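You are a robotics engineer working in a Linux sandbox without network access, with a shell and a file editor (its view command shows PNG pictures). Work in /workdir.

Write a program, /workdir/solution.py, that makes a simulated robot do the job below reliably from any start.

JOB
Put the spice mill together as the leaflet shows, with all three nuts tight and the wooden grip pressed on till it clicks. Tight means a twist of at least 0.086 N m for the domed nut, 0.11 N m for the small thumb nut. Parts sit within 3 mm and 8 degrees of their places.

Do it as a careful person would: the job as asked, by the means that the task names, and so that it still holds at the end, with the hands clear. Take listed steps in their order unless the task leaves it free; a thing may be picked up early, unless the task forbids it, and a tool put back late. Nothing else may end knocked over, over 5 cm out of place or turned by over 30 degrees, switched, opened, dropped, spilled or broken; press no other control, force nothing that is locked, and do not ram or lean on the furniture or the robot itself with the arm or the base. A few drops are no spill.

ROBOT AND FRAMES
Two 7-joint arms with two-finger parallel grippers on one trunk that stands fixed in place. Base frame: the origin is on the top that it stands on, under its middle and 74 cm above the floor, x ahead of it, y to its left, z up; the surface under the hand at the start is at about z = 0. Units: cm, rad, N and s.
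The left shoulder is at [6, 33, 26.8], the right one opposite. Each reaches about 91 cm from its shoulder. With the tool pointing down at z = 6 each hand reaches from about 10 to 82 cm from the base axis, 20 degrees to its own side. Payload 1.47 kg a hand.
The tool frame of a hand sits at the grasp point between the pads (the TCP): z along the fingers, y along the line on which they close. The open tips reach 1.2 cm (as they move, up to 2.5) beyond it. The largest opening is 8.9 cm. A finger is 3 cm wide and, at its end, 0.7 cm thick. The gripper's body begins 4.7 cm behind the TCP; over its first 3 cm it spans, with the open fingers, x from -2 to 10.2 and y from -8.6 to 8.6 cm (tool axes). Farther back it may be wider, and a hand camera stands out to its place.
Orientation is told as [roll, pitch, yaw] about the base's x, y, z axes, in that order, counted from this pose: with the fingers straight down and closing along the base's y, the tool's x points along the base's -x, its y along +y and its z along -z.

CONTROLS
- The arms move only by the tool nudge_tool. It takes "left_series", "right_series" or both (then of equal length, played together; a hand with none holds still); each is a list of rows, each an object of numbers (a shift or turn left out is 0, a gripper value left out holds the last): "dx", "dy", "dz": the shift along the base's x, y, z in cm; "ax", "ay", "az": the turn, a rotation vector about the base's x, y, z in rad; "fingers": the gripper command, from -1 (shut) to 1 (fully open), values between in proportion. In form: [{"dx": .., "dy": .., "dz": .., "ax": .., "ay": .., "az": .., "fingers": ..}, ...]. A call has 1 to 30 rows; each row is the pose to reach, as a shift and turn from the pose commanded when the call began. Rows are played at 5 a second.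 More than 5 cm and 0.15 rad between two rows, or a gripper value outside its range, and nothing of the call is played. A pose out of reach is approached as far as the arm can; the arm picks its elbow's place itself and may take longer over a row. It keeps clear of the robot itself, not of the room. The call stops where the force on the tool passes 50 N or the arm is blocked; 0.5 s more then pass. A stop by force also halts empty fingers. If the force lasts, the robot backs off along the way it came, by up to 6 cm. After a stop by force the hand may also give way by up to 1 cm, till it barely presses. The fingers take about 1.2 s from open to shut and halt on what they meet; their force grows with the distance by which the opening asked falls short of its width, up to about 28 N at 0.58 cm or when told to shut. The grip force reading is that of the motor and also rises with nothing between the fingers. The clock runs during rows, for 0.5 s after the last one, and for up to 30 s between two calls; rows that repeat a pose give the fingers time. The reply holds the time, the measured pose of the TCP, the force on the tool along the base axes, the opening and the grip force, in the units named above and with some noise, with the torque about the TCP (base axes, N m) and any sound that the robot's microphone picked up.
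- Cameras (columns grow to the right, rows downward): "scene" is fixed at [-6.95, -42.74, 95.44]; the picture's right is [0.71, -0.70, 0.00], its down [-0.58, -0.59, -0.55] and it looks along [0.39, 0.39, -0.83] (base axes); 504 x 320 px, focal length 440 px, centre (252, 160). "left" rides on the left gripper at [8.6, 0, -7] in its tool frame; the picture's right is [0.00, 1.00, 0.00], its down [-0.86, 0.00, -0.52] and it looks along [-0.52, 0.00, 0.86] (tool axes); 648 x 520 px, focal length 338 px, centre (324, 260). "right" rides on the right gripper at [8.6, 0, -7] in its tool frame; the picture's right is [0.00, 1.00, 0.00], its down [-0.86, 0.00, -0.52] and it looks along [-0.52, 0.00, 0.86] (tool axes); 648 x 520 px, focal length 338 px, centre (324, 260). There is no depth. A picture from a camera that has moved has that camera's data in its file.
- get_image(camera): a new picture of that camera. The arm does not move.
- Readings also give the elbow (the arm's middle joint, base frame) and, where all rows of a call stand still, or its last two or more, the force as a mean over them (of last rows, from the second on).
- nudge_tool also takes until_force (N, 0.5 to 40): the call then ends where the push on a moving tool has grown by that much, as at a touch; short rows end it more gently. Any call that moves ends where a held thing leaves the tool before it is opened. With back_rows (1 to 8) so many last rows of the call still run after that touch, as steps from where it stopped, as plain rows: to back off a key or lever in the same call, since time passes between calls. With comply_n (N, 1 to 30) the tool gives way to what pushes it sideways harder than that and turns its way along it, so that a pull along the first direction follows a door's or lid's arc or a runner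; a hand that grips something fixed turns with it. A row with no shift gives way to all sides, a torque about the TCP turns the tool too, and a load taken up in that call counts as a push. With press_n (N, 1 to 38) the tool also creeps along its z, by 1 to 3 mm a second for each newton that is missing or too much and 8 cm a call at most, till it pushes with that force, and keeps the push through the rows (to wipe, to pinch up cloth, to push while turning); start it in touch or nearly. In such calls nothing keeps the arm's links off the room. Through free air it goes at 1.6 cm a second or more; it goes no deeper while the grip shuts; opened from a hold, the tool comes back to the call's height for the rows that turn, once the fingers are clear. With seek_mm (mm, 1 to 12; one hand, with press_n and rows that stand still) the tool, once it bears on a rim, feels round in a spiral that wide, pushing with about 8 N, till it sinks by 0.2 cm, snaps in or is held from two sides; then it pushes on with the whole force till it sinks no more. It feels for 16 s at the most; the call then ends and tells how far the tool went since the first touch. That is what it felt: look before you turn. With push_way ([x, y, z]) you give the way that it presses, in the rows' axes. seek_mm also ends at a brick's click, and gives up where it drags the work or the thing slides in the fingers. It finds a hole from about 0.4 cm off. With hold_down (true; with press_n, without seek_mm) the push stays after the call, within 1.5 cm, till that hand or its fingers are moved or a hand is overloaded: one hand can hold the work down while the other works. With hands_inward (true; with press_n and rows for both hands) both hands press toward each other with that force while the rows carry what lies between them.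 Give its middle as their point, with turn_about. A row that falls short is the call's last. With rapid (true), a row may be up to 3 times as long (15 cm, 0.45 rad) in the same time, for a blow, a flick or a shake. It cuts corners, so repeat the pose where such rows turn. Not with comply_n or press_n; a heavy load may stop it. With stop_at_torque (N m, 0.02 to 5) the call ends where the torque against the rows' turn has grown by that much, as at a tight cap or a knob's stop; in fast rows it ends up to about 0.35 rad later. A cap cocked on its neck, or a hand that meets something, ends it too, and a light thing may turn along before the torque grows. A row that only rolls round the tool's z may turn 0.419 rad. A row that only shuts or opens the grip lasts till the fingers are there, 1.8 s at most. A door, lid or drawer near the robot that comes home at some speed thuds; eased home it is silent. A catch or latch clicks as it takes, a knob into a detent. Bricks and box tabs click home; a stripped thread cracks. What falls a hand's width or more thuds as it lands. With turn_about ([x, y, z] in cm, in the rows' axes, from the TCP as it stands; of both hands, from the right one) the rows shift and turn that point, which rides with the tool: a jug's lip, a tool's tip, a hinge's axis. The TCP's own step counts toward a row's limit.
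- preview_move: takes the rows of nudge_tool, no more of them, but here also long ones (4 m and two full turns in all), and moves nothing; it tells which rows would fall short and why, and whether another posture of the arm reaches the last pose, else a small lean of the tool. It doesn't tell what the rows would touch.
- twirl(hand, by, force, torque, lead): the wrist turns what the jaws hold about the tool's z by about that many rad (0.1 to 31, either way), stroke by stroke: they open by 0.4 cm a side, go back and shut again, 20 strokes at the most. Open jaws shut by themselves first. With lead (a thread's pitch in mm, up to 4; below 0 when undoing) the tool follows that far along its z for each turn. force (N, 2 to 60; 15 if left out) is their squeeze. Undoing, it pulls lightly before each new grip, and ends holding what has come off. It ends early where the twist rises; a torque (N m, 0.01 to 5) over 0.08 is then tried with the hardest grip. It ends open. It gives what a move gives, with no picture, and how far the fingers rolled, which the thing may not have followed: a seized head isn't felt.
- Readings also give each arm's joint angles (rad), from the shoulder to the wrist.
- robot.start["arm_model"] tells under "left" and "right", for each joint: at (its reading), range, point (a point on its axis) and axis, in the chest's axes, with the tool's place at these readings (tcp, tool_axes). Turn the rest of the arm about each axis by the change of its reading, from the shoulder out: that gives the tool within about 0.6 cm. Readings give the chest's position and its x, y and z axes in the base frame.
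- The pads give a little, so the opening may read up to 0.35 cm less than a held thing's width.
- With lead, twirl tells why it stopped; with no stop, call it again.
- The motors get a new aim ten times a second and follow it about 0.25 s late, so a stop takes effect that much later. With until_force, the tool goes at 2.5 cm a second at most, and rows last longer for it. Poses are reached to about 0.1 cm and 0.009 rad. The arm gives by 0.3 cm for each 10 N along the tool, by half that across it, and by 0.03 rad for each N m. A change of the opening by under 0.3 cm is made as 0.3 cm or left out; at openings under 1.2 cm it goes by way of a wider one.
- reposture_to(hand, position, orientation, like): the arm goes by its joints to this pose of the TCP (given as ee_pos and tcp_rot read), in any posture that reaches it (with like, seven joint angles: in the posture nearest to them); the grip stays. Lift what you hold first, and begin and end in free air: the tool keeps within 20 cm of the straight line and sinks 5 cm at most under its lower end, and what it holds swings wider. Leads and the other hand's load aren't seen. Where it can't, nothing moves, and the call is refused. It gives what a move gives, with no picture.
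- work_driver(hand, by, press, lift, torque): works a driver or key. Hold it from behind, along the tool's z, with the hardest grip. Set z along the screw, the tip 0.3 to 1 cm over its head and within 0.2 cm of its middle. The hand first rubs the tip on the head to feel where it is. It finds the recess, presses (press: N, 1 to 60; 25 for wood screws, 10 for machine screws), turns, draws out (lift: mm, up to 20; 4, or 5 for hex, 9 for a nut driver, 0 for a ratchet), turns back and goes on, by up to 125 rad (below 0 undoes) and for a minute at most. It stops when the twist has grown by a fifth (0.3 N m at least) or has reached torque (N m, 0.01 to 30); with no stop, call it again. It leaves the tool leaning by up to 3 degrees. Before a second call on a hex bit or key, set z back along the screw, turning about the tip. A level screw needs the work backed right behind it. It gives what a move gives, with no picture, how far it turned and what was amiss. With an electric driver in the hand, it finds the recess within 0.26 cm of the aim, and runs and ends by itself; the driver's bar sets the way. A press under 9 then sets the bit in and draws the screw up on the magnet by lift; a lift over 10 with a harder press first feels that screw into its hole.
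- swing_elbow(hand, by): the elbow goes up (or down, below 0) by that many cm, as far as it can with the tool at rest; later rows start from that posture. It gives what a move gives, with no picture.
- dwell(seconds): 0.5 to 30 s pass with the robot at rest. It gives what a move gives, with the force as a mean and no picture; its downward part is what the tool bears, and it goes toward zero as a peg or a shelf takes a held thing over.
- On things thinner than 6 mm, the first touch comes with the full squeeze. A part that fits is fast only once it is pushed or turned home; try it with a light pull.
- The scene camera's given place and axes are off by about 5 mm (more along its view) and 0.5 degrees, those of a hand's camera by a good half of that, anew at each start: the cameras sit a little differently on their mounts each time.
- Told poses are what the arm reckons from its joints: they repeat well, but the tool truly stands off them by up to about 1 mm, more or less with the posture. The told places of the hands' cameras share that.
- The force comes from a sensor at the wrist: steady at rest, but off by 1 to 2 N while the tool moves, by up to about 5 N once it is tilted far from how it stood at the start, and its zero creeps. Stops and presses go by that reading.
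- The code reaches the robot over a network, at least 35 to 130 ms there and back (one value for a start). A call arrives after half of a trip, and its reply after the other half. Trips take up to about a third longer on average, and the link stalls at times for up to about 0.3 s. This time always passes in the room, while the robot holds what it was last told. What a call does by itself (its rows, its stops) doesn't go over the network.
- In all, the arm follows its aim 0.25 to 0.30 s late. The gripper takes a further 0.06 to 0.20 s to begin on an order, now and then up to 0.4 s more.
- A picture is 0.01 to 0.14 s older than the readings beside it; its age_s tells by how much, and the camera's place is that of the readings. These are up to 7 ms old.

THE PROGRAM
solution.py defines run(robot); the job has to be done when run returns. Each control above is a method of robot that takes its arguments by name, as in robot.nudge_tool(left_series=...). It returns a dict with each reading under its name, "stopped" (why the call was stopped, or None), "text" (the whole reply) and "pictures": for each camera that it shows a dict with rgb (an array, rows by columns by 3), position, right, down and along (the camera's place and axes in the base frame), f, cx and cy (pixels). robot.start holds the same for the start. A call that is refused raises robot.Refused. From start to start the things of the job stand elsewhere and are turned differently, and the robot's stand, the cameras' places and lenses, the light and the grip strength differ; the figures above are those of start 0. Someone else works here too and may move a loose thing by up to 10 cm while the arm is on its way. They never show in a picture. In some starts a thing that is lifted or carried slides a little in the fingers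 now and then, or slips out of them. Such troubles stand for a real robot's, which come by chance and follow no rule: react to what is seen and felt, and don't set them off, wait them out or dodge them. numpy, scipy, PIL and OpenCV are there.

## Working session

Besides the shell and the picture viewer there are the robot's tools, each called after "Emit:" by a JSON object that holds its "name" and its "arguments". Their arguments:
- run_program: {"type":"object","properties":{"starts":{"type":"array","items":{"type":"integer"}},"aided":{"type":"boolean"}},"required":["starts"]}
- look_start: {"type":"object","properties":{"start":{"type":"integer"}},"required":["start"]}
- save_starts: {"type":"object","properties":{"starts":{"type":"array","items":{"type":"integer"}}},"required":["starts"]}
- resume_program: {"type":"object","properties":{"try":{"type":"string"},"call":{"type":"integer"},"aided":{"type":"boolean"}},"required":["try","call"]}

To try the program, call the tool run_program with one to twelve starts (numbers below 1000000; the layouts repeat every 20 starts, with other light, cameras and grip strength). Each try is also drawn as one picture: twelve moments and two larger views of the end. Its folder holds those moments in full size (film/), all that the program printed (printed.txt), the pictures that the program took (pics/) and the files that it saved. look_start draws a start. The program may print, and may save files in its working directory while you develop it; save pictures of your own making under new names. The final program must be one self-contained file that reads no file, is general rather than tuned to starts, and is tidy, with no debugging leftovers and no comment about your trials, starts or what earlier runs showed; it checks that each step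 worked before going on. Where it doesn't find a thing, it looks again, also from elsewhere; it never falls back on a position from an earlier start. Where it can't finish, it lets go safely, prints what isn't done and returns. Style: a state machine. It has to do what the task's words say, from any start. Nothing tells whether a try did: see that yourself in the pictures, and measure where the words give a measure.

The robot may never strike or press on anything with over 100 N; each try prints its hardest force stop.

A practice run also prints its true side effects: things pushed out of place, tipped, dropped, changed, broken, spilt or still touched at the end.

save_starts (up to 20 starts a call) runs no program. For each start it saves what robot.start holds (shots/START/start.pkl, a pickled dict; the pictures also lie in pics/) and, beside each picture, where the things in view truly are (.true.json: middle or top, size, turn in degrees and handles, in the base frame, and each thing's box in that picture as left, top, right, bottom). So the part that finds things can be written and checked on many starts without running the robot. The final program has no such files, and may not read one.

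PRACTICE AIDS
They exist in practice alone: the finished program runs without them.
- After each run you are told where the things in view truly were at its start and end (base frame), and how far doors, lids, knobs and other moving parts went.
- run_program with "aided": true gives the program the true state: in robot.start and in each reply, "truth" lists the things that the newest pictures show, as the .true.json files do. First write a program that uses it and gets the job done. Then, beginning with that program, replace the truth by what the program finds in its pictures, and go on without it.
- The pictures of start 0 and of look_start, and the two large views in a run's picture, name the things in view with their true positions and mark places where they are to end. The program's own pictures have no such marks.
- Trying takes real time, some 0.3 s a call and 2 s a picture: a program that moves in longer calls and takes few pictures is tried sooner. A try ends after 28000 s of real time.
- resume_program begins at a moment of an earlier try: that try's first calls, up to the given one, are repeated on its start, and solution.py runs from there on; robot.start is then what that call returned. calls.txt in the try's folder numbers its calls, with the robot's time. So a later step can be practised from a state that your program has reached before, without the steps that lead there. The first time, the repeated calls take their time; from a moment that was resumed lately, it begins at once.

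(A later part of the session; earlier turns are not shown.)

```bash
cd /workdir && cat src/70_hands.py src/80_plans.py
```

```text
# ---------------------------------------------------------------- moving the arms

SHUT = 0.0
MOST_CALLS = 2500


class Trouble(Exception):
    """A step did not go as meant."""


@dataclass
class Load:
    name: str
    width: float
    thing: Thing  # in the tool's frame


class Rig:
    def __init__(self, robot, bench):
        self.robot, self.bench, self.reply, self.calls, self.heard = robot, bench, robot.start, 0, ""
        self.hands = [Hand(self, side) for side in ("left", "right")]
        self.hands[0].other, self.hands[1].other = self.hands[::-1]

    def call(self, control, **arguments):
        self.calls += 1
        try:
            self.reply = getattr(self.robot, control)(**arguments)
        except self.robot.Refused as refusal:
            raise Trouble(f"refused: {refusal}") from None
        self.heard += str(self.reply.get("heard") or "")
        for hand in self.hands:
            hand.read()
        return self.reply["stopped"]


class Hand:
    def __init__(self, rig, side):
        self.rig, self.bench, self.side, self.chain = rig, rig.bench, side, Chain(rig.robot.start, side)
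        self.sign = 1 if side == "left" else -1
        self.mount, self.load, self.other = np.zeros(6), None, None
        self.home = np.array([20, 55 * self.sign, 32]), tool_axes(-2.15 * self.sign)
        self.home_q = next(self.chain.postures(*self.home))
        self.read()

    def read(self):
        def reading(key):
            return np.array(self.rig.reply[f"{self.side}_{key}"], float)

        self.p, self.R, self.q = reading("ee_pos"), from_angles(reading("tcp_rot")), reading("joint angles")
        self.width, self.force, self.torque = float(reading("grip_width")), reading("ft_force"), reading("ft_torque")
        if self.load:
            self.bench.things[self.load.name] = self.load.thing.placed(self.R, self.p)

    def pose_for(self, thing):
        """The tool's pose that brings the held part to this pose."""
        R = thing.R @ self.load.thing.R.T
        return thing.t - R @ self.load.thing.t, R

    def blocks(self, q=None):
        p, R = (self.p, self.R) if q is None else self.chain.forward(q)[:2]
        return [Blocks(finger_blocks(self.width) + palm_blocks(self.width), R, p),
                Blocks(self.chain.link_blocks(self.q if q is None else q))]

    def picture(self):
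        picture = self.rig.robot.get_image(camera=self.side)["pictures"][self.side]
        own = [Blocks(finger_blocks(self.width) + palm_blocks(self.width)[-4:], self.R, self.p, 0.06),
               Blocks(self.chain.link_blocks(self.q)[:2])]
        return View(picture, self.side, self.mount, own + self.other.blocks(), self.bench.things)

    def fits(self, q, ground, obstacles, margin=1.5):
        """Whether the arm keeps clear of the things, of itself and of the obstacles in this posture."""
        p, R, joints, _ = self.chain.forward(q)
        palm = palm_dots(4.0)[::3] @ R.T + p
        limb = np.r_[np.linspace(joints[3], joints[4], 7), np.linspace(joints[4], p - 19 * R[:, 2], 4)]
        return (ground.gap(limb, 6) > 5.5 and Blocks(self.chain.link_blocks(q)[:2]).distance(palm).min() > 0.5
                and all(blocks.distance(palm).min() > margin and blocks.distance(limb).min() > margin + 4.5
                        for blocks in [Blocks([CAMERA_STAND]), *obstacles]))

    def reach(self, p, R, ground, obstacles, sweep=0.0, margin=1.5):
        """A posture for the pose from which the wrist can still turn clockwise by `sweep`, or None."""
        for q in self.chain.postures(p, R):
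            wrist = q[6] - sweep * self.chain.forward(q)[3][6, 2]
            if abs(wrist) < 2.98 and self.fits(q, ground, obstacles, margin):
                return q
        return None

    def route(self, p, R, q):
        """How high to rise before and after the swing to a pose so that it is free, with the posture after it."""
        ground, obstacles = self.bench.ground(self.load and self.load.name), self.other.blocks()
        width = round(self.width, 1)
        dots = np.vstack([finger_dots(width)[::5], palm_dots(width)[::2], *([self.load.thing.dots(100)] if self.load else [])])

        def free(q):
            tcp, tool, _, _ = self.chain.forward(q)
            return ground.gap(dots @ tool.T + tcp, 2.5) > 2.5 and self.fits(q, ground, obstacles, 0.5)

        for height in (0, 16, 22, 28, 34, 40, 46):
            start, end = (np.array([*point[:2], max(point[2], height)]) for point in (self.p, p))
            first, last = self.chain.inverse(start, self.R, self.q, 0), self.chain.inverse(end, R, q)
            if first is not None and last is not None and all(map(free, np.linspace(first, last, 20))):
                return start, end, last
        return None

    def travel(self, p, R, q):
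        start, end, q = self.route(p, R, q) or (*(np.array([*point[:2], max(point[2], 32)]) for point in (self.p, p)), q)
        if start[2] > self.p[2] + 0.1:
            self.move(start)
        self.repose(end, R, q)
        if end[2] > p[2] + 0.1:
            self.move(p, R)

    def repose(self, p, R, q):
        stopped = self.rig.call("reposture_to", hand=self.side, position=[float(x) for x in p],
                                orientation=[float(x) for x in to_angles(R)], like=[float(x) for x in q])
        self.mind_load()
        if stopped or distance(self.p, p) > 1:
            raise Trouble(f"the {self.side} arm did not get there: {stopped}")

    @property
    def parked(self):
        return distance(self.p, self.home[0]) < 1 and angle_between(self.R, self.home[1]) < 0.1

    def park(self):
        if not self.parked:
            self.travel(*self.home, self.home_q)

    def mind_load(self):
        if self.load and self.width < self.load.width * 0.5:
            name, self.load = self.load.name, None
            raise Trouble(f"the {name} slipped out")

    def play(self, poses, **options):
        """Plays poses, each with an opening or without, and tells whether the call was stopped."""
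        rows = []
        for p, R, *opening in poses:
            row = dict(zip(("dx", "dy", "dz", "ax", "ay", "az"), [*(p - self.p), *turn_vector(R @ self.R.T)]))
            row.update({"fingers": np.clip(2 * width / WIDEST - 1, -1, 1) for width in opening})
            rows.append({key: float(value) for key, value in row.items()})
        stopped = self.rig.call("nudge_tool", **{f"{self.side}_series": rows}, **options)
        self.mind_load()
        if "out of reach" in self.rig.reply["text"]:
            raise Trouble(f"the {self.side} arm fell short")
        return bool(stopped)

    def grip(self, width):
        self.play([(self.p, self.R, width)] * 2)

    def let_go(self, width):
        self.load = None
        self.grip(width)

    def line(self, p, R, step):
        swivel = turn_vector(R @ self.R.T)
        count = int(max(distance(p, self.p) / step, np.linalg.norm(swivel) / 0.12)) + 1
        return [(self.p + (p - self.p) * s, turn(swivel * s) @ self.R) for s in np.arange(1, count + 1) / count]

    def move(self, p, R=None, step=2.5):
        """A straight move through free air."""
        R = self.R if R is None else R
        poses = self.line(p, R, step) + [(p, R)] * 2
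        for k in range(0, len(poses), 30):
            if self.play(poses[k:k + 30]):
                raise Trouble(f"the {self.side} hand was stopped: {self.rig.reply['stopped']}")
        if distance(self.p, p) > 0.6:
            raise Trouble(f"the {self.side} arm fell short")

    def settle(self, p, R):
        """A straight move that is corrected until the pose is met closely."""
        self.move(p, R, 1.0)
        for _ in range(2):
            if distance(self.p, p) > 0.04 or angle_between(self.R, R) > 0.005:
                self.move(p, R)

    def feel(self, p, force=3.0, step=0.15):
        """A straight move that ends at a touch; tells how much of the way is left."""
        way = unit(p - self.p)
        for _ in range(int(distance(p, self.p) / step / 28) + 1):
            if self.play(self.line(p, self.R, step)[:30], until_force=force):
                break
        return (p - self.p) @ way

    def vantage(self, marks, shape, eyes, spans, slants, obstacles=()):
        """The pose and posture for the best look at some points, from another side than the other eyes, or None."""
        target, ground, body = marks.mean(0), self.bench.ground(), self.other.blocks()
        options = []
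        for span, slant, bearing, upright in product(spans, slants, circle(18), (False, True)):
            p, R = camera_pose(target, span, bearing, slant, upright)
            alike = [1 - abs(np.sin(bearing - np.arctan2(*(eye - target)[1::-1]))) for eye in eyes]
            cost = 2 * max(alike, default=0) + 0.04 * span + 0.4 * abs(slant - slants[0]) + 0.5 * (1 + R[2, 2])
            options.append((cost + 0.04 * angle_between(R, self.R), p, R))
        good = []
        for cost, p, R in sorted(options, key=lambda option: option[0]):
            bound = min((option[0] for option in good), default=np.inf)
            if cost > bound:
                break
            if ground.gap(np.r_[finger_dots(0.5)[::5], palm_dots(0.5)[::2]] @ R.T + p, 2.5) < 2.5:
                continue
            eye = p + R @ CAMERA_AT
            cost += 4 * np.mean(~in_sight(marks + 0.7 * unit(eye - marks), eye, body, self.bench.things, shape))
            q = self.reach(p, R, ground, [*body, *obstacles], margin=2.5) if cost < bound else None
            if q is not None and cost + self.chain.strain(q) < bound and self.route(p, R, q):
                good.append((cost + self.chain.strain(q), p, R, q))
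        return good[-1][1:] if good else None

    def picture_from(self, p, R, q):
        if self.width > 1:
            self.grip(0.5)
        self.travel(p, R, q)
        return self.picture()


# ---------------------------------------------------------------- the leaflet's steps, and how to hold the parts for them

@dataclass(frozen=True)
class Step:
    name: str
    seat: tuple  # the part's place on its base
    guide: str  # what it is lined up with
    stages: tuple  # the heights over its seat at which it is lined up
    yaws: tuple = ()  # how it may be turned on its base; for a nut, how the hand may be turned
    drop: float = 0.0  # how far it may slide into its seat after it is let go
    lean: float = 0.55  # how far the hand may lean
    sweep: float = 0.0  # the stroke with which a nut is screwed on
    torque: float = 0.0
    base: str = "box"


QUARTER = np.pi / 2
STEPS = [
    Step("drawer", (-2.1, 0, 1.2), "box", (0,), yaws=(0,), lean=0.3),
    Step("spindle", (0, 0, 4.9), "box", (3.2,), yaws=tuple(circle(4)), lean=0.8),
    Step("cone", (0, 0, BOX_TOP), "spindle", (11.6,), drop=1.1, lean=0.8),
    Step("ring", (0, 0, BOX_TOP), "spindle", (11.6, 2.6), yaws=tuple(circle(2)), lean=0.8),
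    Step("hopper", (0, 0, 8), "spindle", (7.7, 2.1), yaws=tuple(circle(2)), lean=0),
    Step("left thumb nut", (0, STUD_Y, 8.5), "box", (1.6,), yaws=(-QUARTER, QUARTER), lean=0, sweep=2.04, torque=0.16),
    Step("right thumb nut", (0, -STUD_Y, 8.5), "box", (1.6,), yaws=(QUARTER, -QUARTER), lean=0, sweep=2.04, torque=0.16),
    Step("cover", (0, 0, 12.4), "spindle", (6.4,)),
    Step("collar", (0, 0, 15), "spindle", (3.8,), drop=0.3, lean=0.8),
    Step("crank", (0, 0, 16), "spindle", (2.8,), yaws=(-QUARTER,), drop=0.2, lean=0.8),
    Step("washer", (0, 0, 17), "spindle", (1.8,), drop=0.35),
    Step("domed nut", (0, 0, 17.3), "spindle", (1.5,), yaws=(1.3, 1.3 + QUARTER), lean=0, sweep=2.04, torque=0.14),
    Step("grip", (PIN_X, 0, 0.4), "crank", (2.6,), lean=1.1, base="crank"),
]
DRAWER_LET_GO, DRAWER_OUT = np.array([-3.6, 0, 0.13]), np.array([-10.1, 0, 0.13])
PITCH = 0.1
THREAD_STARTED = {"thumb nut": 0.88, "domed nut": 0.75}  # the height over its seat under which a nut has its thread
TIPS = (0, QUARTER, -QUARTER, np.pi)  # how a part may be put down


@dataclass(frozen=True)
class Band:
    """A strip at which a part can be pinched, from so many sides."""
    width: float
    bottom: float
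    top: float
    sides: tuple = tuple(circle(24))
    x: float = 0.0
    cost: float = 0.0


ACROSS = (0, np.pi)
BANDS = {
    "drawer": [Band(5.6, 1.0, 2.8, ACROSS, -2.4), Band(5.6, 1.0, 2.8, ACROSS, 1), Band(5.6, 1.0, 2.8, ACROSS, 3.8, 0.5)],
    "spindle": [Band(1.2, 9.2, 11.2), Band(1.2, 5.5, 7.5, cost=0.5)],
    "cone": [Band(3.1, 0, 0.8)],
    "ring": [Band(4.8, 0.8, 2)],
    "hopper": [Band(7.8, 4.25, 5)],
    "thumb nut": [Band(2.16, 1.1, 2)],
    "cover": [Band(2.36, 1.55, 2.6)],
    "collar": [Band(2.6, 0, 1)],
    "crank": [Band(2.2, 0, 1, ACROSS), Band(2.2, 0.55, 1, (QUARTER, -QUARTER), cost=0.8)]
             + [Band(1.6, 0, 0.52, ACROSS, x, 1.5) for x in (3, 4.7, 6.4)],
    "washer": [Band(2.3, 0, 0.3)],
    "domed nut": [Band(2.56, 0, 1.05)],
    "grip": [Band(2.56, 1.18, 2.6)],
}


@dataclass(frozen=True)
class Pinch:
    """The band's middle lies `aside` from the pads' middle and `depth` behind the tips."""
    band: Band
    lean: float
    aside: float
    depth: float
    cost: float

    def pose(self, spin, thing):
        R = thing.R @ tool_axes(spin, self.lean)
        middle = thing.at([self.band.x, 0, (self.band.bottom + self.band.top) / 2])
        return middle - R @ [self.aside, 0, tip_reach(self.band.width) - self.depth], R


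@lru_cache(None)
def pinches(band, lean):
    """The places on the pads for a band at this lean, the surest first."""
    length, found = band.top - band.bottom, []
    line = np.outer(np.linspace(-0.5, 0.5, 21) * length, tool_axes(0, lean)[2])
    for aside, depth in product((0, *both(0.4), *both(0.7), *both(1)), (-0.25, -0.15, -0.05, 0.05, 0.15, 0.25, 0.4, 0.6, 0.9, 1.3)):
        bite = length * np.mean((np.abs(aside + line[:, 0]) < 1.4) & (depth - line[:, 2] > 0.15 * abs(np.sin(lean))))
        if bite >= min(0.27, 0.7 * length):
            cost = band.cost + 1.3 * max(1 - bite / min(length, 0.9), 0) + 0.25 * abs(aside) + 0.1 * abs(depth - 0.6)
            found.append(Pinch(band, lean, aside, depth, cost))
    return sorted(found, key=lambda pinch: pinch.cost)


@lru_cache(None)
def suits(kind, pinch, spin):
    """Whether the gripper touches the part at the band alone."""
    part, width = Thing(SHAPES[kind], np.eye(3), np.zeros(3)), pinch.band.width
    p, R = pinch.pose(spin, part)
    P = part.dots(1500)
    return (Blocks(finger_blocks(width + 0.12), R, p).distance(P).min() > 0
            and Blocks(finger_blocks(width + 1), R, p).distance(P).min() > 0.12
            and Blocks(palm_blocks(width), R, p).distance(P).min() > 0.5)


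def way_out(R):
    """The most upward direction in which open fingers can leave a part."""
    return unit(UP - R[2, 1] * R[:, 1])


def strokes(hand, centre, first, sweep, opening):
    """Two strokes on a nut: open, turn back to the first yaw, shut, and turn on while following the thread."""
    poses, p, yaw = [], centre.copy(), first - sweep / 2 + wrap(heading(hand.R @ DOWN) - first + sweep / 2)
    for _ in range(2):
        poses += [(p, tool_axes(yaw - 0.004), opening), (p, tool_axes(yaw), opening)]
        poses += [(p, tool_axes(a), opening) for a in np.linspace(yaw, first, int(abs(first - yaw) / 0.41) + 2)[1:]]
        poses += [(p, tool_axes(first + 0.004), SHUT), (p, tool_axes(first), SHUT)]
        turned = np.linspace(0, sweep, int(sweep / 0.41) + 2)[1:]
        poses += [(p - UP * PITCH * a / (2 * np.pi), tool_axes(first - a), SHUT) for a in turned]
        p, yaw = poses[-1][0], first - sweep
    return poses


@dataclass
class Goal:
    cost: float
    thing: Thing  # a seat is given in its base's frame
    q: np.ndarray
    drop: float = 0.0


@dataclass
class Plan:
    cost: float
    hand: Hand
    pinch: Pinch
    spin: float
    opening: float
    q: np.ndarray
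    goal: Goal
    to_seat: bool


class Planner:
    """Chooses the hand and the grasp that take a part to its seat, or else to a place where it can be grasped better."""

    def __init__(self, rig, step, failed):
        self.rig, self.bench, self.step, self.kind, self.failed = rig, rig.bench, step, KIND[step.name], failed
        self.ground, self.part = self.bench.ground(step.name), self.bench.things[step.name]
        self.postures, self.goals = {}, {}

    def plan(self):
        upright = tilt(self.part.R) < 0.01
        if upright or not self.step.sweep:
            plan = self.search(self.seat_goal)
            if plan:
                return plan
        for tips in (TIPS[:1], TIPS[1:3], TIPS[3:]):
            plan = self.search(lambda hand, pinch, spin: self.table_goal(hand, pinch, spin, tips), False)
            if plan:
                return plan
        return None

    def posture(self, hand, p, R, sweep=0.0):
        key = hand.side, sweep, *np.round(p / 4), *np.round(R, 2).ravel()
        if key not in self.postures:
            q = hand.reach(p, R, self.ground, hand.other.blocks(hand.other.home_q), sweep)
            can_lift = q is not None and hand.chain.inverse(np.array([*p[:2], max(p[2], 35)]), R, q) is not None
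            self.postures[key] = q if can_lift else None
        return self.postures[key]

    def room(self, p, R, width):
        """How much room the fingers have to their sides at a grasp, or 0."""
        fingers = np.r_[finger_dots(width), finger_dots(min(width + 0.7, WIDEST))] @ R.T + p
        if self.ground.gap(fingers, 0.2) < 0.05 or self.ground.gap(palm_dots(width + 1) @ R.T + p, 0.9) < 0.6:
            return 0
        fingers = np.vstack([fingers + way_out(R) * rise for rise in (0, 1.5, 3.5)])
        return max((room for room in (0.2, 0.5, 0.9) if self.ground.gap(fingers, room) >= 0.05), default=0)

    def search(self, goal_for, to_seat=True):
        turns, best = [], None
        for band in BANDS[self.kind]:
            for spin, lean in product(band.sides, np.arange(-16, 17) * np.pi / 16):
                R = self.part.R @ tool_axes(spin, lean)
                if R[2, 2] < -0.45 and abs(R[2, 1]) < 0.7 and not (to_seat and abs(lean) > self.step.lean):
                    retried = sum(distance(p, self.part.middle) < 3 and angle_between(R, old) < 0.35 for p, old in self.failed)
                    turns.append((1.5 * (1 + R[2, 2]) + 0.8 * abs(R[2, 1]) + 0.15 * abs(lean) + retried, band, spin, lean))
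        for turn_cost, band, spin, lean in sorted(turns, key=lambda entry: entry[0]):
            for pinch in pinches(band, lean):
                cost = turn_cost + pinch.cost
                if best and cost > best.cost - 0.1:
                    break
                p, R = pinch.pose(spin, self.part)
                room = self.room(p, R, band.width)
                if not room or not suits(self.kind, pinch, 0 if self.kind in ROUND else spin):
                    continue
                for hand in self.rig.hands:
                    q = self.posture(hand, p, R)
                    goal = None if q is None else goal_for(hand, pinch, spin)
                    if goal:
                        total = cost + {0.2: 1.0, 0.5: 0.3, 0.9: 0}[room] + hand.chain.strain(q) + goal.cost
                        if not best or total < best.cost:
                            opening = min(band.width + 0.7 + 1.5 * (room - 0.2), WIDEST)
                            best = Plan(total, hand, pinch, spin, opening, q, goal, to_seat)
        return best

    def lift_needed(self, p, R, width):
        """By how much the opened gripper would cut into what stands there."""
        width = min(width + 0.6, WIDEST)
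        return max(0.04 - self.ground.gap(finger_dots(width) @ R.T + p, 0.2), 0.2 - self.ground.gap(palm_dots(width) @ R.T + p, 0.5), 0)

    def seat_goal(self, hand, pinch, spin):
        step, base, shape = self.step, self.bench.things[self.step.base], self.part.shape
        if step.sweep and pinch.aside or step.name == "domed nut" and hand.side != "left":
            return None
        seat = step.seat + DRAWER_LET_GO * (step.name == "drawer")
        ways, options = step.yaws or circle(12), []
        for rank, way in enumerate(ways):
            thing = Thing(shape, about_z(way + step.sweep / 2 - spin * (self.kind in ROUND)), seat)
            key = hand.side, pinch, way, spin * (self.kind not in ROUND)
            if key not in self.goals:
                p, R = pinch.pose(spin, thing.placed(base.R, base.t))
                drop = 0 if step.sweep else self.lift_needed(p, R, pinch.band.width)
                q = self.posture(hand, p + UP * step.stages[0] / 2, R, step.sweep) if drop <= step.drop else None
                self.goals[key] = drop, q
            drop, q = self.goals[key]
            if q is not None:
                options.append(Goal(0.5 * drop + hand.chain.strain(q) + 1.5 * rank * bool(step.sweep), thing, q, drop))
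        return min(options, key=lambda goal: goal.cost, default=None)

    @cached_property
    def spots(self):
        """Free places on the table, the nearest to the front of the box first."""
        P = np.stack(np.meshgrid(np.arange(18, 50), np.arange(-50, 51), [0.0]), -1).reshape(-1, 3)
        cost = 0.1 * np.linalg.norm(P - (self.bench.box.t - [15, 0, 0]), axis=1)
        for place, _ in self.failed:
            cost += 2 * (np.linalg.norm(P - place, axis=1) < 6)
        for room, penalty in ((1, 99), (3, 2), (5, 1)):
            cost += penalty * (self.ground.height(P, round(self.part.shape.radius) + room) > 0.1)
        spots = []
        for _ in range(3):
            spots += [P[cost.argmin()]] * bool(cost.min() < 99)
            cost[np.linalg.norm(P - P[cost.argmin()], axis=1) < 7] = 99
        return spots

    def table_goal(self, hand, pinch, spin, tips):
        for (rank, spot), tip in product(enumerate(self.spots), tips):
            if np.cos(tip + pinch.lean) < 0.45:
                continue
            options = []
            for way in circle(8):
                key = hand.side, pinch, rank, tip, way, spin * (self.kind not in ROUND)
                if key not in self.goals:
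                    thing = resting(self.part.shape, about_z(way) @ about_y(tip) @ about_z(-spin), 0).moved(spot)
                    p, R = pinch.pose(spin, thing)
                    q = None if self.lift_needed(p, R, pinch.band.width) else self.posture(hand, p, R)
                    self.goals[key] = thing.t, q
                t, q = self.goals[key]
                if q is not None:
                    thing = Thing(self.part.shape, about_z(way) @ about_y(tip) @ about_z(-spin), t)
                    options.append(Goal(hand.chain.strain(q) + 0.3 * rank + 0.3 * abs(tip + pinch.lean), thing, q))
            if options:
                return min(options, key=lambda goal: goal.cost)
        return None
```

```bash
cd /workdir && cat src/90_job.py
```

```text
# ---------------------------------------------------------------- the job

class State(Enum):
    SURVEY = auto()
    SQUARE_BOX = auto()
    NEXT_PART = auto()
    FIND = auto()
    SEARCH = auto()
    CHOOSE = auto()
    GRASP = auto()
    SET_DOWN = auto()
    CARRY = auto()
    LINE_UP = auto()
    SLIDE_IN = auto()
    PUSH_HOME = auto()
    INSERT = auto()
    START_THREAD = auto()
    SCREW = auto()
    PRESS_ON = auto()
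    RELEASE = auto()
    CHECK = auto()
    RECOVER = auto()
    FINISH = auto()


# How often a state may be entered for one part.
LIMITS = {State.SURVEY: 3, State.SQUARE_BOX: 6, State.FIND: 14, State.SEARCH: 6, State.CARRY: 12, State.LINE_UP: 12,
          State.PUSH_HOME: 4, State.SCREW: 4, State.PRESS_ON: 4, State.RECOVER: 10}

# The left hand's places, yaws and leans for an overview of the table; the right hand's are their mirror images.
OVERVIEW = [((34, 3, 26), 0.1, 0.15), ((42, 37, 26), 1.3, 0.45), ((23, 56, 28), 1.9, 0.55),
            ((20, 16, 29), 1.5, 0.2), ((25, 24, 28), 3.1, 0.3), ((31, 17, 26), 4.5, 0.6)]


class Job:
    def __init__(self, robot):
        self.bench = Bench()
        self.rig, self.things = Rig(robot, self.bench), self.bench.things
        self.left, self.right = self.rig.hands
        self.step, self.plan, self.stage, self.views = None, None, 0, []
        self.visits, self.failed, self.last_place, self.threaded = Counter(), [], None, False

    @property
    def hand(self):
        return self.plan.hand

    @property
    def part(self):
        return self.things[self.step.name]

    def run(self, state=State.SURVEY):
        while state is not State.FINISH:
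            self.visits[state] += 1
            if self.visits[state] > LIMITS.get(state, np.inf) or self.rig.calls > MOST_CALLS:
                break
            try:
                state = getattr(self, state.name.lower())()
            except Trouble as trouble:
                print(f"{state.name}: {trouble}")
                state = State.RECOVER
        self.finish()

    # ------------------------------------------------------------ looking

    def look(self, marks, shape, count, spans, slants, views=()):
        """Adds pictures of some points from new sides, taken by the nearer hand if it can."""
        views, target = list(views), marks.mean(0)
        near = min(self.rig.hands, key=lambda hand: abs(hand.home[0][1] - target[1]))
        for _ in range(count):
            for hand in (near, near.other):
                hand.other.park()
                pose = hand.vantage(marks, shape, [view.eye for view in views], spans, slants)
                if pose:
                    views.append(hand.picture_from(*pose))
                    break
        if not views:
            raise Trouble("no place to look from")
        return views

    def overview(self, shift):
        views = []
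        for hand in self.rig.hands:
            hand.other.park()
            for (x, y, z), yaw, lean in OVERVIEW:
                p, R = np.array([x + shift, hand.sign * y, z + abs(shift)], float), tool_axes(hand.sign * yaw, lean)
                q = hand.reach(p, R, self.bench.ground(), hand.other.blocks())
                if q is not None:
                    views.append(hand.picture_from(p, R, q))
        return views

    def survey(self):
        self.things.clear()
        self.views = self.overview(3 * (self.visits[State.SURVEY] - 1))
        if not self.bench.find_fixtures(self.views):
            return State.SURVEY
        for view in self.views:
            (self.left if view.side == "left" else self.right).mount = view.mount
        self.bench.find_parts(Relief(self.views, *TABLE, 0.25))
        return State.SQUARE_BOX

    def find(self):
        if self.step.name not in self.things:
            return State.SEARCH
        self.last_place, self.views = self.part.middle, []
        for count in (2, 1):
            span = 19 + self.part.shape.radius
            self.views = self.look(self.part.dots(30), self.part.shape, count, (span, span + 5), (0.7, 0.5, 0.9), self.views)
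            if not self.bench.locate(self.step.name, self.views):
                return State.SEARCH
            if tilt(self.part.R) < 0.03:
                break
        return State.CHOOSE

    def search(self):
        """Looks around the place where the part was last seen, and the next time all over the table."""
        name = self.step.name
        self.things.pop(name, None)
        if self.last_place is not None:
            middle, self.last_place = self.last_place * [1, 1, 0], None
            marks = middle + [(x, y, 1.5) for x, y in product((-9, -3, 3, 9), repeat=2)]
            views = self.look(marks, None, 4, (34, 39), (0.3, 0.45))
            self.bench.find_parts(Relief(views, middle[:2] - 24, middle[:2] + 24, 0.2))
        else:
            views, across = [], 3 * (self.visits[State.SEARCH] % 3)
            for board, corner in product(self.bench.boards, [(9, 8), (9, -8), (-11, -9), (-11, 9)]):
                marks = board.t + [(corner[0] + x, corner[1] + y, 1.5) for x, y in product((-4, 4), repeat=2)]
                views = self.look(marks, None, 1, (31 + across, 38), (0.3, 0.45), views)
            self.bench.find_parts(Relief(views, *TABLE, 0.25))
            if name not in self.things:
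                self.bench.mistaken.clear()
                self.bench.find_parts_anew(Relief(views + self.overview(across - 3), *TABLE, 0.25))
        return State.FIND

    # ------------------------------------------------------------ taking a part

    def square_box(self):
        """The drawer goes in from the front, so a box that faces away is turned by its seat ring."""
        box, ground = self.bench.box, self.bench.ground()
        angle = np.clip(-heading(box.R), -1.7, 1.7)
        if abs(angle) < 0.35:
            return State.NEXT_PART
        p = box.t + UP * (BOX_TOP + 0.15 + tip_reach(6.4))
        options = [(hand, R, hand.reach(p, R, ground, hand.other.blocks(hand.other.home_q), -1.15 * angle))
                   for hand in self.rig.hands for R in map(tool_axes, circle(12))]
        hand, R, q = min((option for option in options if option[2] is not None), key=lambda option: Chain.strain(option[2]))
        hand.other.park()
        hand.travel(p + 6 * UP, R, q)
        hand.grip(7.8)
        if self.bench.follow_box([hand.picture()]) > 1:
            return State.SQUARE_BOX
        if hand.feel(p, 5, 0.3) > 0.3:
            raise Trouble("the fingers did not get round the seat ring")
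        hand.grip(SHUT)
        shift = [0, np.clip(np.mean([board.t[1] for board in self.bench.boards]) - box.t[1], -3, 3), 0]
        hand.move(hand.p + shift + 0.1 * UP, step=0.5)
        hand.move(hand.p, about_z(1.1 * angle) @ R)
        hand.grip(7.8)
        hand.move(hand.p + 8 * UP)
        self.bench.move_box(box.moved(shift, about_z(angle)))
        self.bench.follow_box(self.look(self.bench.box.dots(30), box.shape, 2, (32, 37), (0.5, 0.3)))
        return State.SQUARE_BOX

    def next_part(self):
        remaining = [step for step in STEPS if step.name not in self.bench.fitted]
        if not remaining:
            return State.FINISH
        self.step, self.plan = remaining[0], None
        self.visits, self.failed, self.last_place, self.threaded = Counter(), [], None, False
        return State.FIND

    def choose(self):
        self.plan = Planner(self.rig, self.step, self.failed).plan()
        if not self.plan:
            raise Trouble(f"no way to grasp the {self.step.name}")
        return State.GRASP

    def grasp(self):
        plan, hand, name, width = self.plan, self.hand, self.step.name, self.plan.pinch.band.width
        p, R = plan.pinch.pose(plan.spin, self.part)
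        self.failed.append((self.part.middle, R))
        above = way_out(R) * (self.part.skin[:, 2].max() - (p + tip_reach(width) * R[:, 2])[2] + 3.5)
        hand.other.park()
        hand.travel(p + above, R, plan.q)
        hand.grip(plan.opening)
        if not self.bench.confirm(name, hand.picture(), self.views):
            return State.FIND
        p, R = plan.pinch.pose(plan.spin, self.part)
        hand.settle(p + above, R)
        if hand.feel(p, 4, 0.25) > 0.25:
            raise Trouble(f"the fingers met something beside the {name}")
        hand.grip(SHUT)
        if not -0.45 < hand.width - width < 0.3:
            raise Trouble(f"the fingers did not close on the {name}")
        centred = hand.p + hand.R[:, 1] * ((p - hand.p) @ hand.R[:, 1])
        hand.load = Load(name, width, self.part.within(R, centred))
        if hand.feel(hand.p + 3.5 * UP, 12, 0.35) > 0.5:
            hand.let_go(plan.opening)
            raise Trouble(f"the {name} does not come free")
        return State.CARRY if plan.to_seat else State.SET_DOWN

    def set_down(self):
        hand, goal = self.hand, self.plan.goal
        p, R = hand.pose_for(goal.thing)
        hand.travel(p + 5 * UP, R, goal.q)
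        hand.feel(p - 0.3 * UP, 3, 0.2)
        hand.let_go(min(hand.width + 1.2, WIDEST))
        hand.move(hand.p + 5 * UP)
        return State.FIND

    # ------------------------------------------------------------ putting it in

    def target(self, height=0.0, aside=(0, 0, 0)):
        """Where the part is wanted, at some height over its seat."""
        step, base = self.step, self.things[self.step.base]
        thing = Thing(self.part.shape, self.plan.goal.thing.R, np.add(step.seat, aside)).placed(base.R, base.t).moved(height * UP)
        if step.guide == "spindle":
            spindle = self.things["spindle"]
            thing.t[:2] = spindle.at([0, 0, min(thing.middle[2], SPINDLE_TOP) - spindle.t[2]])[:2]
            if step.name == "crank":
                thing.R = about_z(wrap(heading(spindle.R) - heading(thing.R), QUARTER)) @ thing.R
        return thing

    def staged(self):
        return self.target(self.step.stages[self.stage], DRAWER_OUT * (self.step.name == "drawer"))

    def bring_helper(self, marks, poses=()):
        """Takes the other hand to where it sees these points, clear of the working arm in the given poses."""
        hand, helper = self.hand, self.hand.other
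        postures = [hand.chain.inverse(p, R, hand.q, 0) for p, R in poses]
        obstacles = [blocks for q in postures if q is not None for blocks in hand.blocks(q)]
        pose = helper.vantage(marks, self.part.shape, [hand.p + hand.R @ CAMERA_AT], (23, 27, 32), (1.05, 0.85, 1.25), obstacles)
        if pose:
            helper.grip(SHUT)
            helper.travel(*pose)

    def both_views(self):
        return [hand.picture() for hand in self.rig.hands if not hand.parked]

    def carry(self):
        hand, step, self.stage = self.hand, self.step, 0
        hand.other.park()
        staged = self.staged()
        p, R = hand.pose_for(staged)
        top = max(self.things[name].skin[:, 2].max() for name in ("box", *self.bench.fitted))
        hand.travel(p + UP * max(3, top + 2 - staged.t[2]), R, self.plan.goal.q)
        seat, _ = hand.pose_for(self.target(0, DRAWER_LET_GO * (step.name == "drawer")))
        carried, self.things[step.name] = self.part, staged
        lower = staged.dots(60)
        lower = lower[lower[:, 2] < staged.t[2] + 2.5]
        marks = np.r_[lower, np.linspace(staged.t - 0.7 * UP, staged.t - 2 * UP, len(lower))] if step.name != "drawer" else lower
        self.bring_helper(marks, [(p, R), (seat, R), (seat, about_z(-step.sweep / 2) @ R), (seat, about_z(-step.sweep) @ R)])
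        self.things[step.name] = carried
        views = self.both_views()
        if self.bench.follow_box(views) > 1.5:
            return State.CARRY
        self.measure(views)
        return State.LINE_UP

    def measure(self, views):
        """Measures the held part together with the mill, so that the cameras' errors cancel."""
        hand, load, kind = self.hand, self.hand.load, KIND[self.step.name]
        tie = grip_tie(hand.R[:, 1], self.part.R[:, 2], kind in ("hopper", "ring", "spindle"))
        slips = [(0, 0, 0)] + [(x, z, 0) for x, z in product((-0.4, 0, 0.4), (-0.4, 0.4, 0.8))] + [(0, 0, a) for a in both(0.15)]
        starts = [self.part.moved(hand.R @ [x, 0, z], turn(a * hand.R[:, 1])) for x, z, a in slips]
        part = best_of([refine(start, views, (3, 2, 1.5), tie) for start in starts], views)
        part, = self.bench.measure_mill(views, [part], [tie])
        if support(part, views)[0] < 0.35:
            raise Trouble(f"the {load.name} is not seen in the hand")
        load.thing = (keyed(kind, part, views) if kind in KEYS else part).within(hand.R, hand.p)
        if self.step.name == "crank":
            self.things["spindle"] = keyed("spindle", self.things["spindle"], views)
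        hand.read()

    def line_up(self):
        hand = self.hand
        p, R = hand.pose_for(self.staged())
        hand.move(np.array([*p[:2], hand.p[2]]), R, 1.0)
        if hand.feel(p, 3, 0.4) > 0.3:
            raise Trouble(f"the {self.step.name} touched too early")
        for _ in range(3):
            self.measure(self.both_views())
            staged = self.staged()
            miss = distance(self.part.t, staged.t) + 3 * angle_between(self.part.R, staged.R)
            hand.settle(*hand.pose_for(staged))
            if miss < 0.25:
                break
        return State.SLIDE_IN if self.step.name == "drawer" else State.INSERT

    def slide_in(self):
        hand, out = self.hand, self.hand.p
        if hand.feel(hand.pose_for(self.target(0, DRAWER_LET_GO))[0], 3, 0.2) > 0.5:
            hand.move(out, step=1.0)
            return State.LINE_UP
        hand.let_go(hand.width + 1.2)
        hand.move(hand.p + 4 * UP)
        return State.PUSH_HOME

    def push_home(self):
        hand, seat = self.hand, self.target()
        R = seat.R @ tool_axes(self.plan.spin)
        knob = np.array([-7.0, 0, 1.0 + tip_reach(0)])
        before = self.part.at(knob - [0.9, 0, 0])
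        hand.move(np.array([*before[:2], hand.p[2]]), R)
        hand.grip(SHUT)
        hand.feel(before, 3, 0.3)
        hand.feel(seat.at(knob + [0.4, 0, 0]), 2 + 2 * self.visits[State.PUSH_HOME], 0.15)
        hand.move(hand.p - seat.R[:, 0])
        hand.move(hand.p + 9 * UP)
        self.things["drawer"] = seat
        return State.CHECK

    def stir(self, radius, angle, force):
        """Moves the part about under a light push, so that it finds its hole."""
        hand, part = self.hand, self.part
        phases = [*circle(10)[1:], 0]
        poses = [hand.pose_for(Thing(part.shape, about_z(angle * np.sin(a)) @ part.R,
                                     part.t + radius * np.array([np.cos(2 * a), np.sin(2 * a), 0]) * (a > 0))) for a in phases]
        hand.play(poses, press_n=force, push_way=[0, 0, -1])

    def insert(self):
        hand, step, free = self.hand, self.step, self.hand.force[2]
        last = self.stage + 1 == len(step.stages)
        height = (self.plan.goal.drop or -0.15) if last else step.stages[self.stage + 1]
        p, start = hand.pose_for(self.target(height))[0], hand.p
        allowed = 0.2 - min(height, 0) + (1.1 if step.sweep else 0.15 if step.name == "grip" else 0)
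        force = float(np.clip(3 + free, 1.5, 8))
        for radius, angle in ((0.07, 0.05), (0.14, 0.1), (0.22, 0.16), (0.1, 0.2), (0, 0)):
            if hand.p[2] - p[2] < 0.05 or hand.feel(p) < allowed:
                if not last:
                    self.stage += 1
                    return State.LINE_UP
                return State.START_THREAD if step.sweep else State.PRESS_ON if step.name == "grip" else State.RELEASE
            if radius:
                self.stir(radius, angle * (KIND[step.name] not in ROUND), force)
                p[:2] = hand.p[:2]
        hand.move(np.array([*hand.p[:2], start[2]]), step=1.0)
        return State.LINE_UP

    def release(self):
        hand = self.hand
        if self.step.name == "crank":
            hand.move(*hand.pose_for(Thing(self.part.shape, self.bench.box.R @ self.plan.goal.thing.R, self.part.t)))
        hand.let_go(min(hand.width + 0.8, WIDEST))
        hand.feel(hand.p + 2.5 * UP, 5, 0.4)
        hand.grip(min(hand.width + 2, WIDEST))
        hand.move(hand.p + 3 * UP)
        return State.CHECK

    # ------------------------------------------------------------ nuts and grip

    def cage_crank(self):
        """The other hand's fingers stand on both sides of the crank, so that it cannot swing."""
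        helper, crank, box = self.hand.other, self.things["crank"], self.bench.box

        def pose(way):
            R = tool_axes(way + np.pi, -1.0)
            return box.t + about_z(way) @ [8.3, 0, 15.3] - tip_reach(2.2) * R[:, 2], R

        p, R = pose(heading(crank.R))
        q = helper.reach(p - 11 * R[:, 2], R, self.bench.ground(), self.hand.blocks())
        if q is None:
            raise Trouble("no way to hold the crank")
        helper.travel(p - 11 * R[:, 2], R, q)
        helper.grip(6)
        if helper.feel(p, 4, 0.4) > 0.5:
            raise Trouble("the fingers did not get round the crank")
        helper.grip(2.2)
        helper.move(*pose(heading(box.R) - QUARTER), 0.5)

    def uncage_crank(self):
        helper = self.hand.other
        helper.grip(5)
        helper.move(helper.p - 11 * helper.R[:, 2])
        self.things["crank"] = Thing(SHAPES["crank"], self.bench.box.R @ about_z(-QUARTER), self.things["crank"].t)

    def start_thread(self):
        hand, step, nut, start = self.hand, self.step, self.part, self.hand.p
        poses = [hand.pose_for(Thing(nut.shape, about_z(-a) @ nut.R, nut.t)) for a in np.linspace(0, step.sweep, 19)[1:]]
        hand.play(poses, press_n=4, push_way=[0, 0, -1])
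        if self.part.t[2] > self.target().t[2] + THREAD_STARTED[KIND[step.name]]:
            hand.move(start + 1.0 * UP, step=0.5)
            return State.LINE_UP
        hand.load, self.threaded = None, True
        return State.SCREW

    def screw(self):
        hand, step, nut = self.hand, self.step, self.part
        first = heading(self.bench.box.R @ self.plan.goal.thing.R) + self.plan.spin
        centre = self.plan.pinch.pose(self.plan.spin, Thing(nut.shape, np.eye(3), nut.t))[0]
        lowest = centre[2] - (nut.t[2] - step.seat[2])
        if distance(hand.p, centre) > 1:
            hand.travel(centre + 5 * UP, tool_axes(first), self.plan.goal.q)
            hand.grip(hand.width + 1.4)
            hand.feel(centre, 4, 0.25)
        if step.name == "domed nut":
            self.cage_crank()
        tight = False
        for _ in range(24):
            stopped = hand.play(strokes(hand, centre, first, step.sweep, self.plan.pinch.band.width + 0.7), stop_at_torque=0.08)
            centre += [*np.clip(0.008 * hand.force[:2], -0.08, 0.08), 0]
            centre[2] = max(centre[2] - (not stopped) * PITCH * step.sweep / np.pi, lowest)
            tight = stopped and self.tighten(first - step.sweep)
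            if tight:
                break
        hand.grip(self.plan.pinch.band.width + 0.8)
        hand.move(hand.p + 5 * UP)
        if step.name == "domed nut":
            self.uncage_crank()
        self.things[step.name] = self.target()
        return State.CHECK if tight else State.SCREW

    def tighten(self, last):
        """Turns on in small steps, as far as the stroke allows, until the wrist feels the twist that is asked."""
        hand = self.hand
        for _ in range(8):
            if hand.width > self.plan.pinch.band.width + 0.2 or wrap(heading(hand.R @ DOWN) - last) < -0.1:
                break
            hand.play([(hand.p, about_z(-a) @ hand.R) for a in (0.03, 0.06, 0.06, 0.06)])
            if hand.torque[2] > self.step.torque:
                return True
        return False

    def press_on(self):
        hand, self.rig.heard = self.hand, ""
        if not hand.load:
            top = self.part.at([0, 0, 3.5]) + tip_reach(0) * UP
            R = tool_axes(heading(hand.R @ DOWN))
            hand.move(top + 4 * UP, R)
            hand.grip(SHUT)
            hand.feel(top - 0.5 * UP, 3, 0.2)
        for force in (10, 16, 22) if hand.load else (14, 22, 28, 34, 40):
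            hand.feel(hand.p - (0.4 + 0.04 * force) * UP, force, 0.1)
            if "snap" in self.rig.heard or "click" in self.rig.heard:
                self.threaded = True
                break
        if hand.load:
            return State.RELEASE
        hand.move(hand.p + 5 * UP)
        return State.CHECK

    # ------------------------------------------------------------ checking and ending

    def check(self):
        step, kind = self.step, KIND[self.step.name]
        if step.sweep:
            self.bring_helper(self.part.dots(40))
        self.views = views = self.both_views()
        self.bench.follow_box(views)
        self.bench.measure_mill(views)
        seat = self.target()
        if step.name == "crank":
            seat.R = self.bench.box.R @ self.plan.goal.thing.R
        way = -seat.R[:, 0] if step.name == "drawer" else UP
        tie = np.diag([1, 1, 1, 10, 10, 300 if kind in (*ROUND, *KEYS) else 10]) ** 2
        part = best_of([refine(seat.moved(s * way), views, (3, 2, 1.5), tie) for s in (0, 0.4, 0.8, 1.2, 1.7, 2.3, 3)], views)
        self.things[step.name] = part
        self.hand.other.park()
        if support(part, views)[0] < 0.35:
            self.threaded = False
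            return State.SEARCH
        if (part.t - seat.t) @ way > 0.25 or distance(part.t, seat.t) > 0.4 or tilt(part.R) > 0.2:
            return State.PUSH_HOME if step.name == "drawer" else State.SCREW if step.sweep else State.CHOOSE
        if step.name == "grip" and not self.threaded:
            return State.PRESS_ON
        self.bench.fitted.append(step.name)
        return State.NEXT_PART

    def recover(self):
        if self.plan and self.hand.load:
            return State.CARRY if self.plan.to_seat else State.SET_DOWN
        for hand in self.rig.hands:
            if not hand.parked:
                hand.grip(min(hand.width + 0.8, WIDEST))
                hand.feel(hand.p + 5 * way_out(hand.R), 8, 0.5)
        if not self.step:
            return State.SQUARE_BOX if "box" in self.things else State.SURVEY
        return State.SCREW if self.threaded and self.step.sweep else State.FIND

    def finish(self):
        for hand in self.rig.hands:
            with suppress(Trouble):
                if hand.load:
                    self.plan.goal = Planner(self.rig, self.step, []).table_goal(hand, self.plan.pinch, self.plan.spin, TIPS)
                    if self.plan.goal:
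                        self.set_down()
            with suppress(Trouble):
                hand.park()
        undone = [step.name for step in STEPS if step.name not in self.bench.fitted]
        print(f"Not done: {', '.join(undone)}." if undone else "The spice mill is put together.")


def run(robot):
    Job(robot).run()
```

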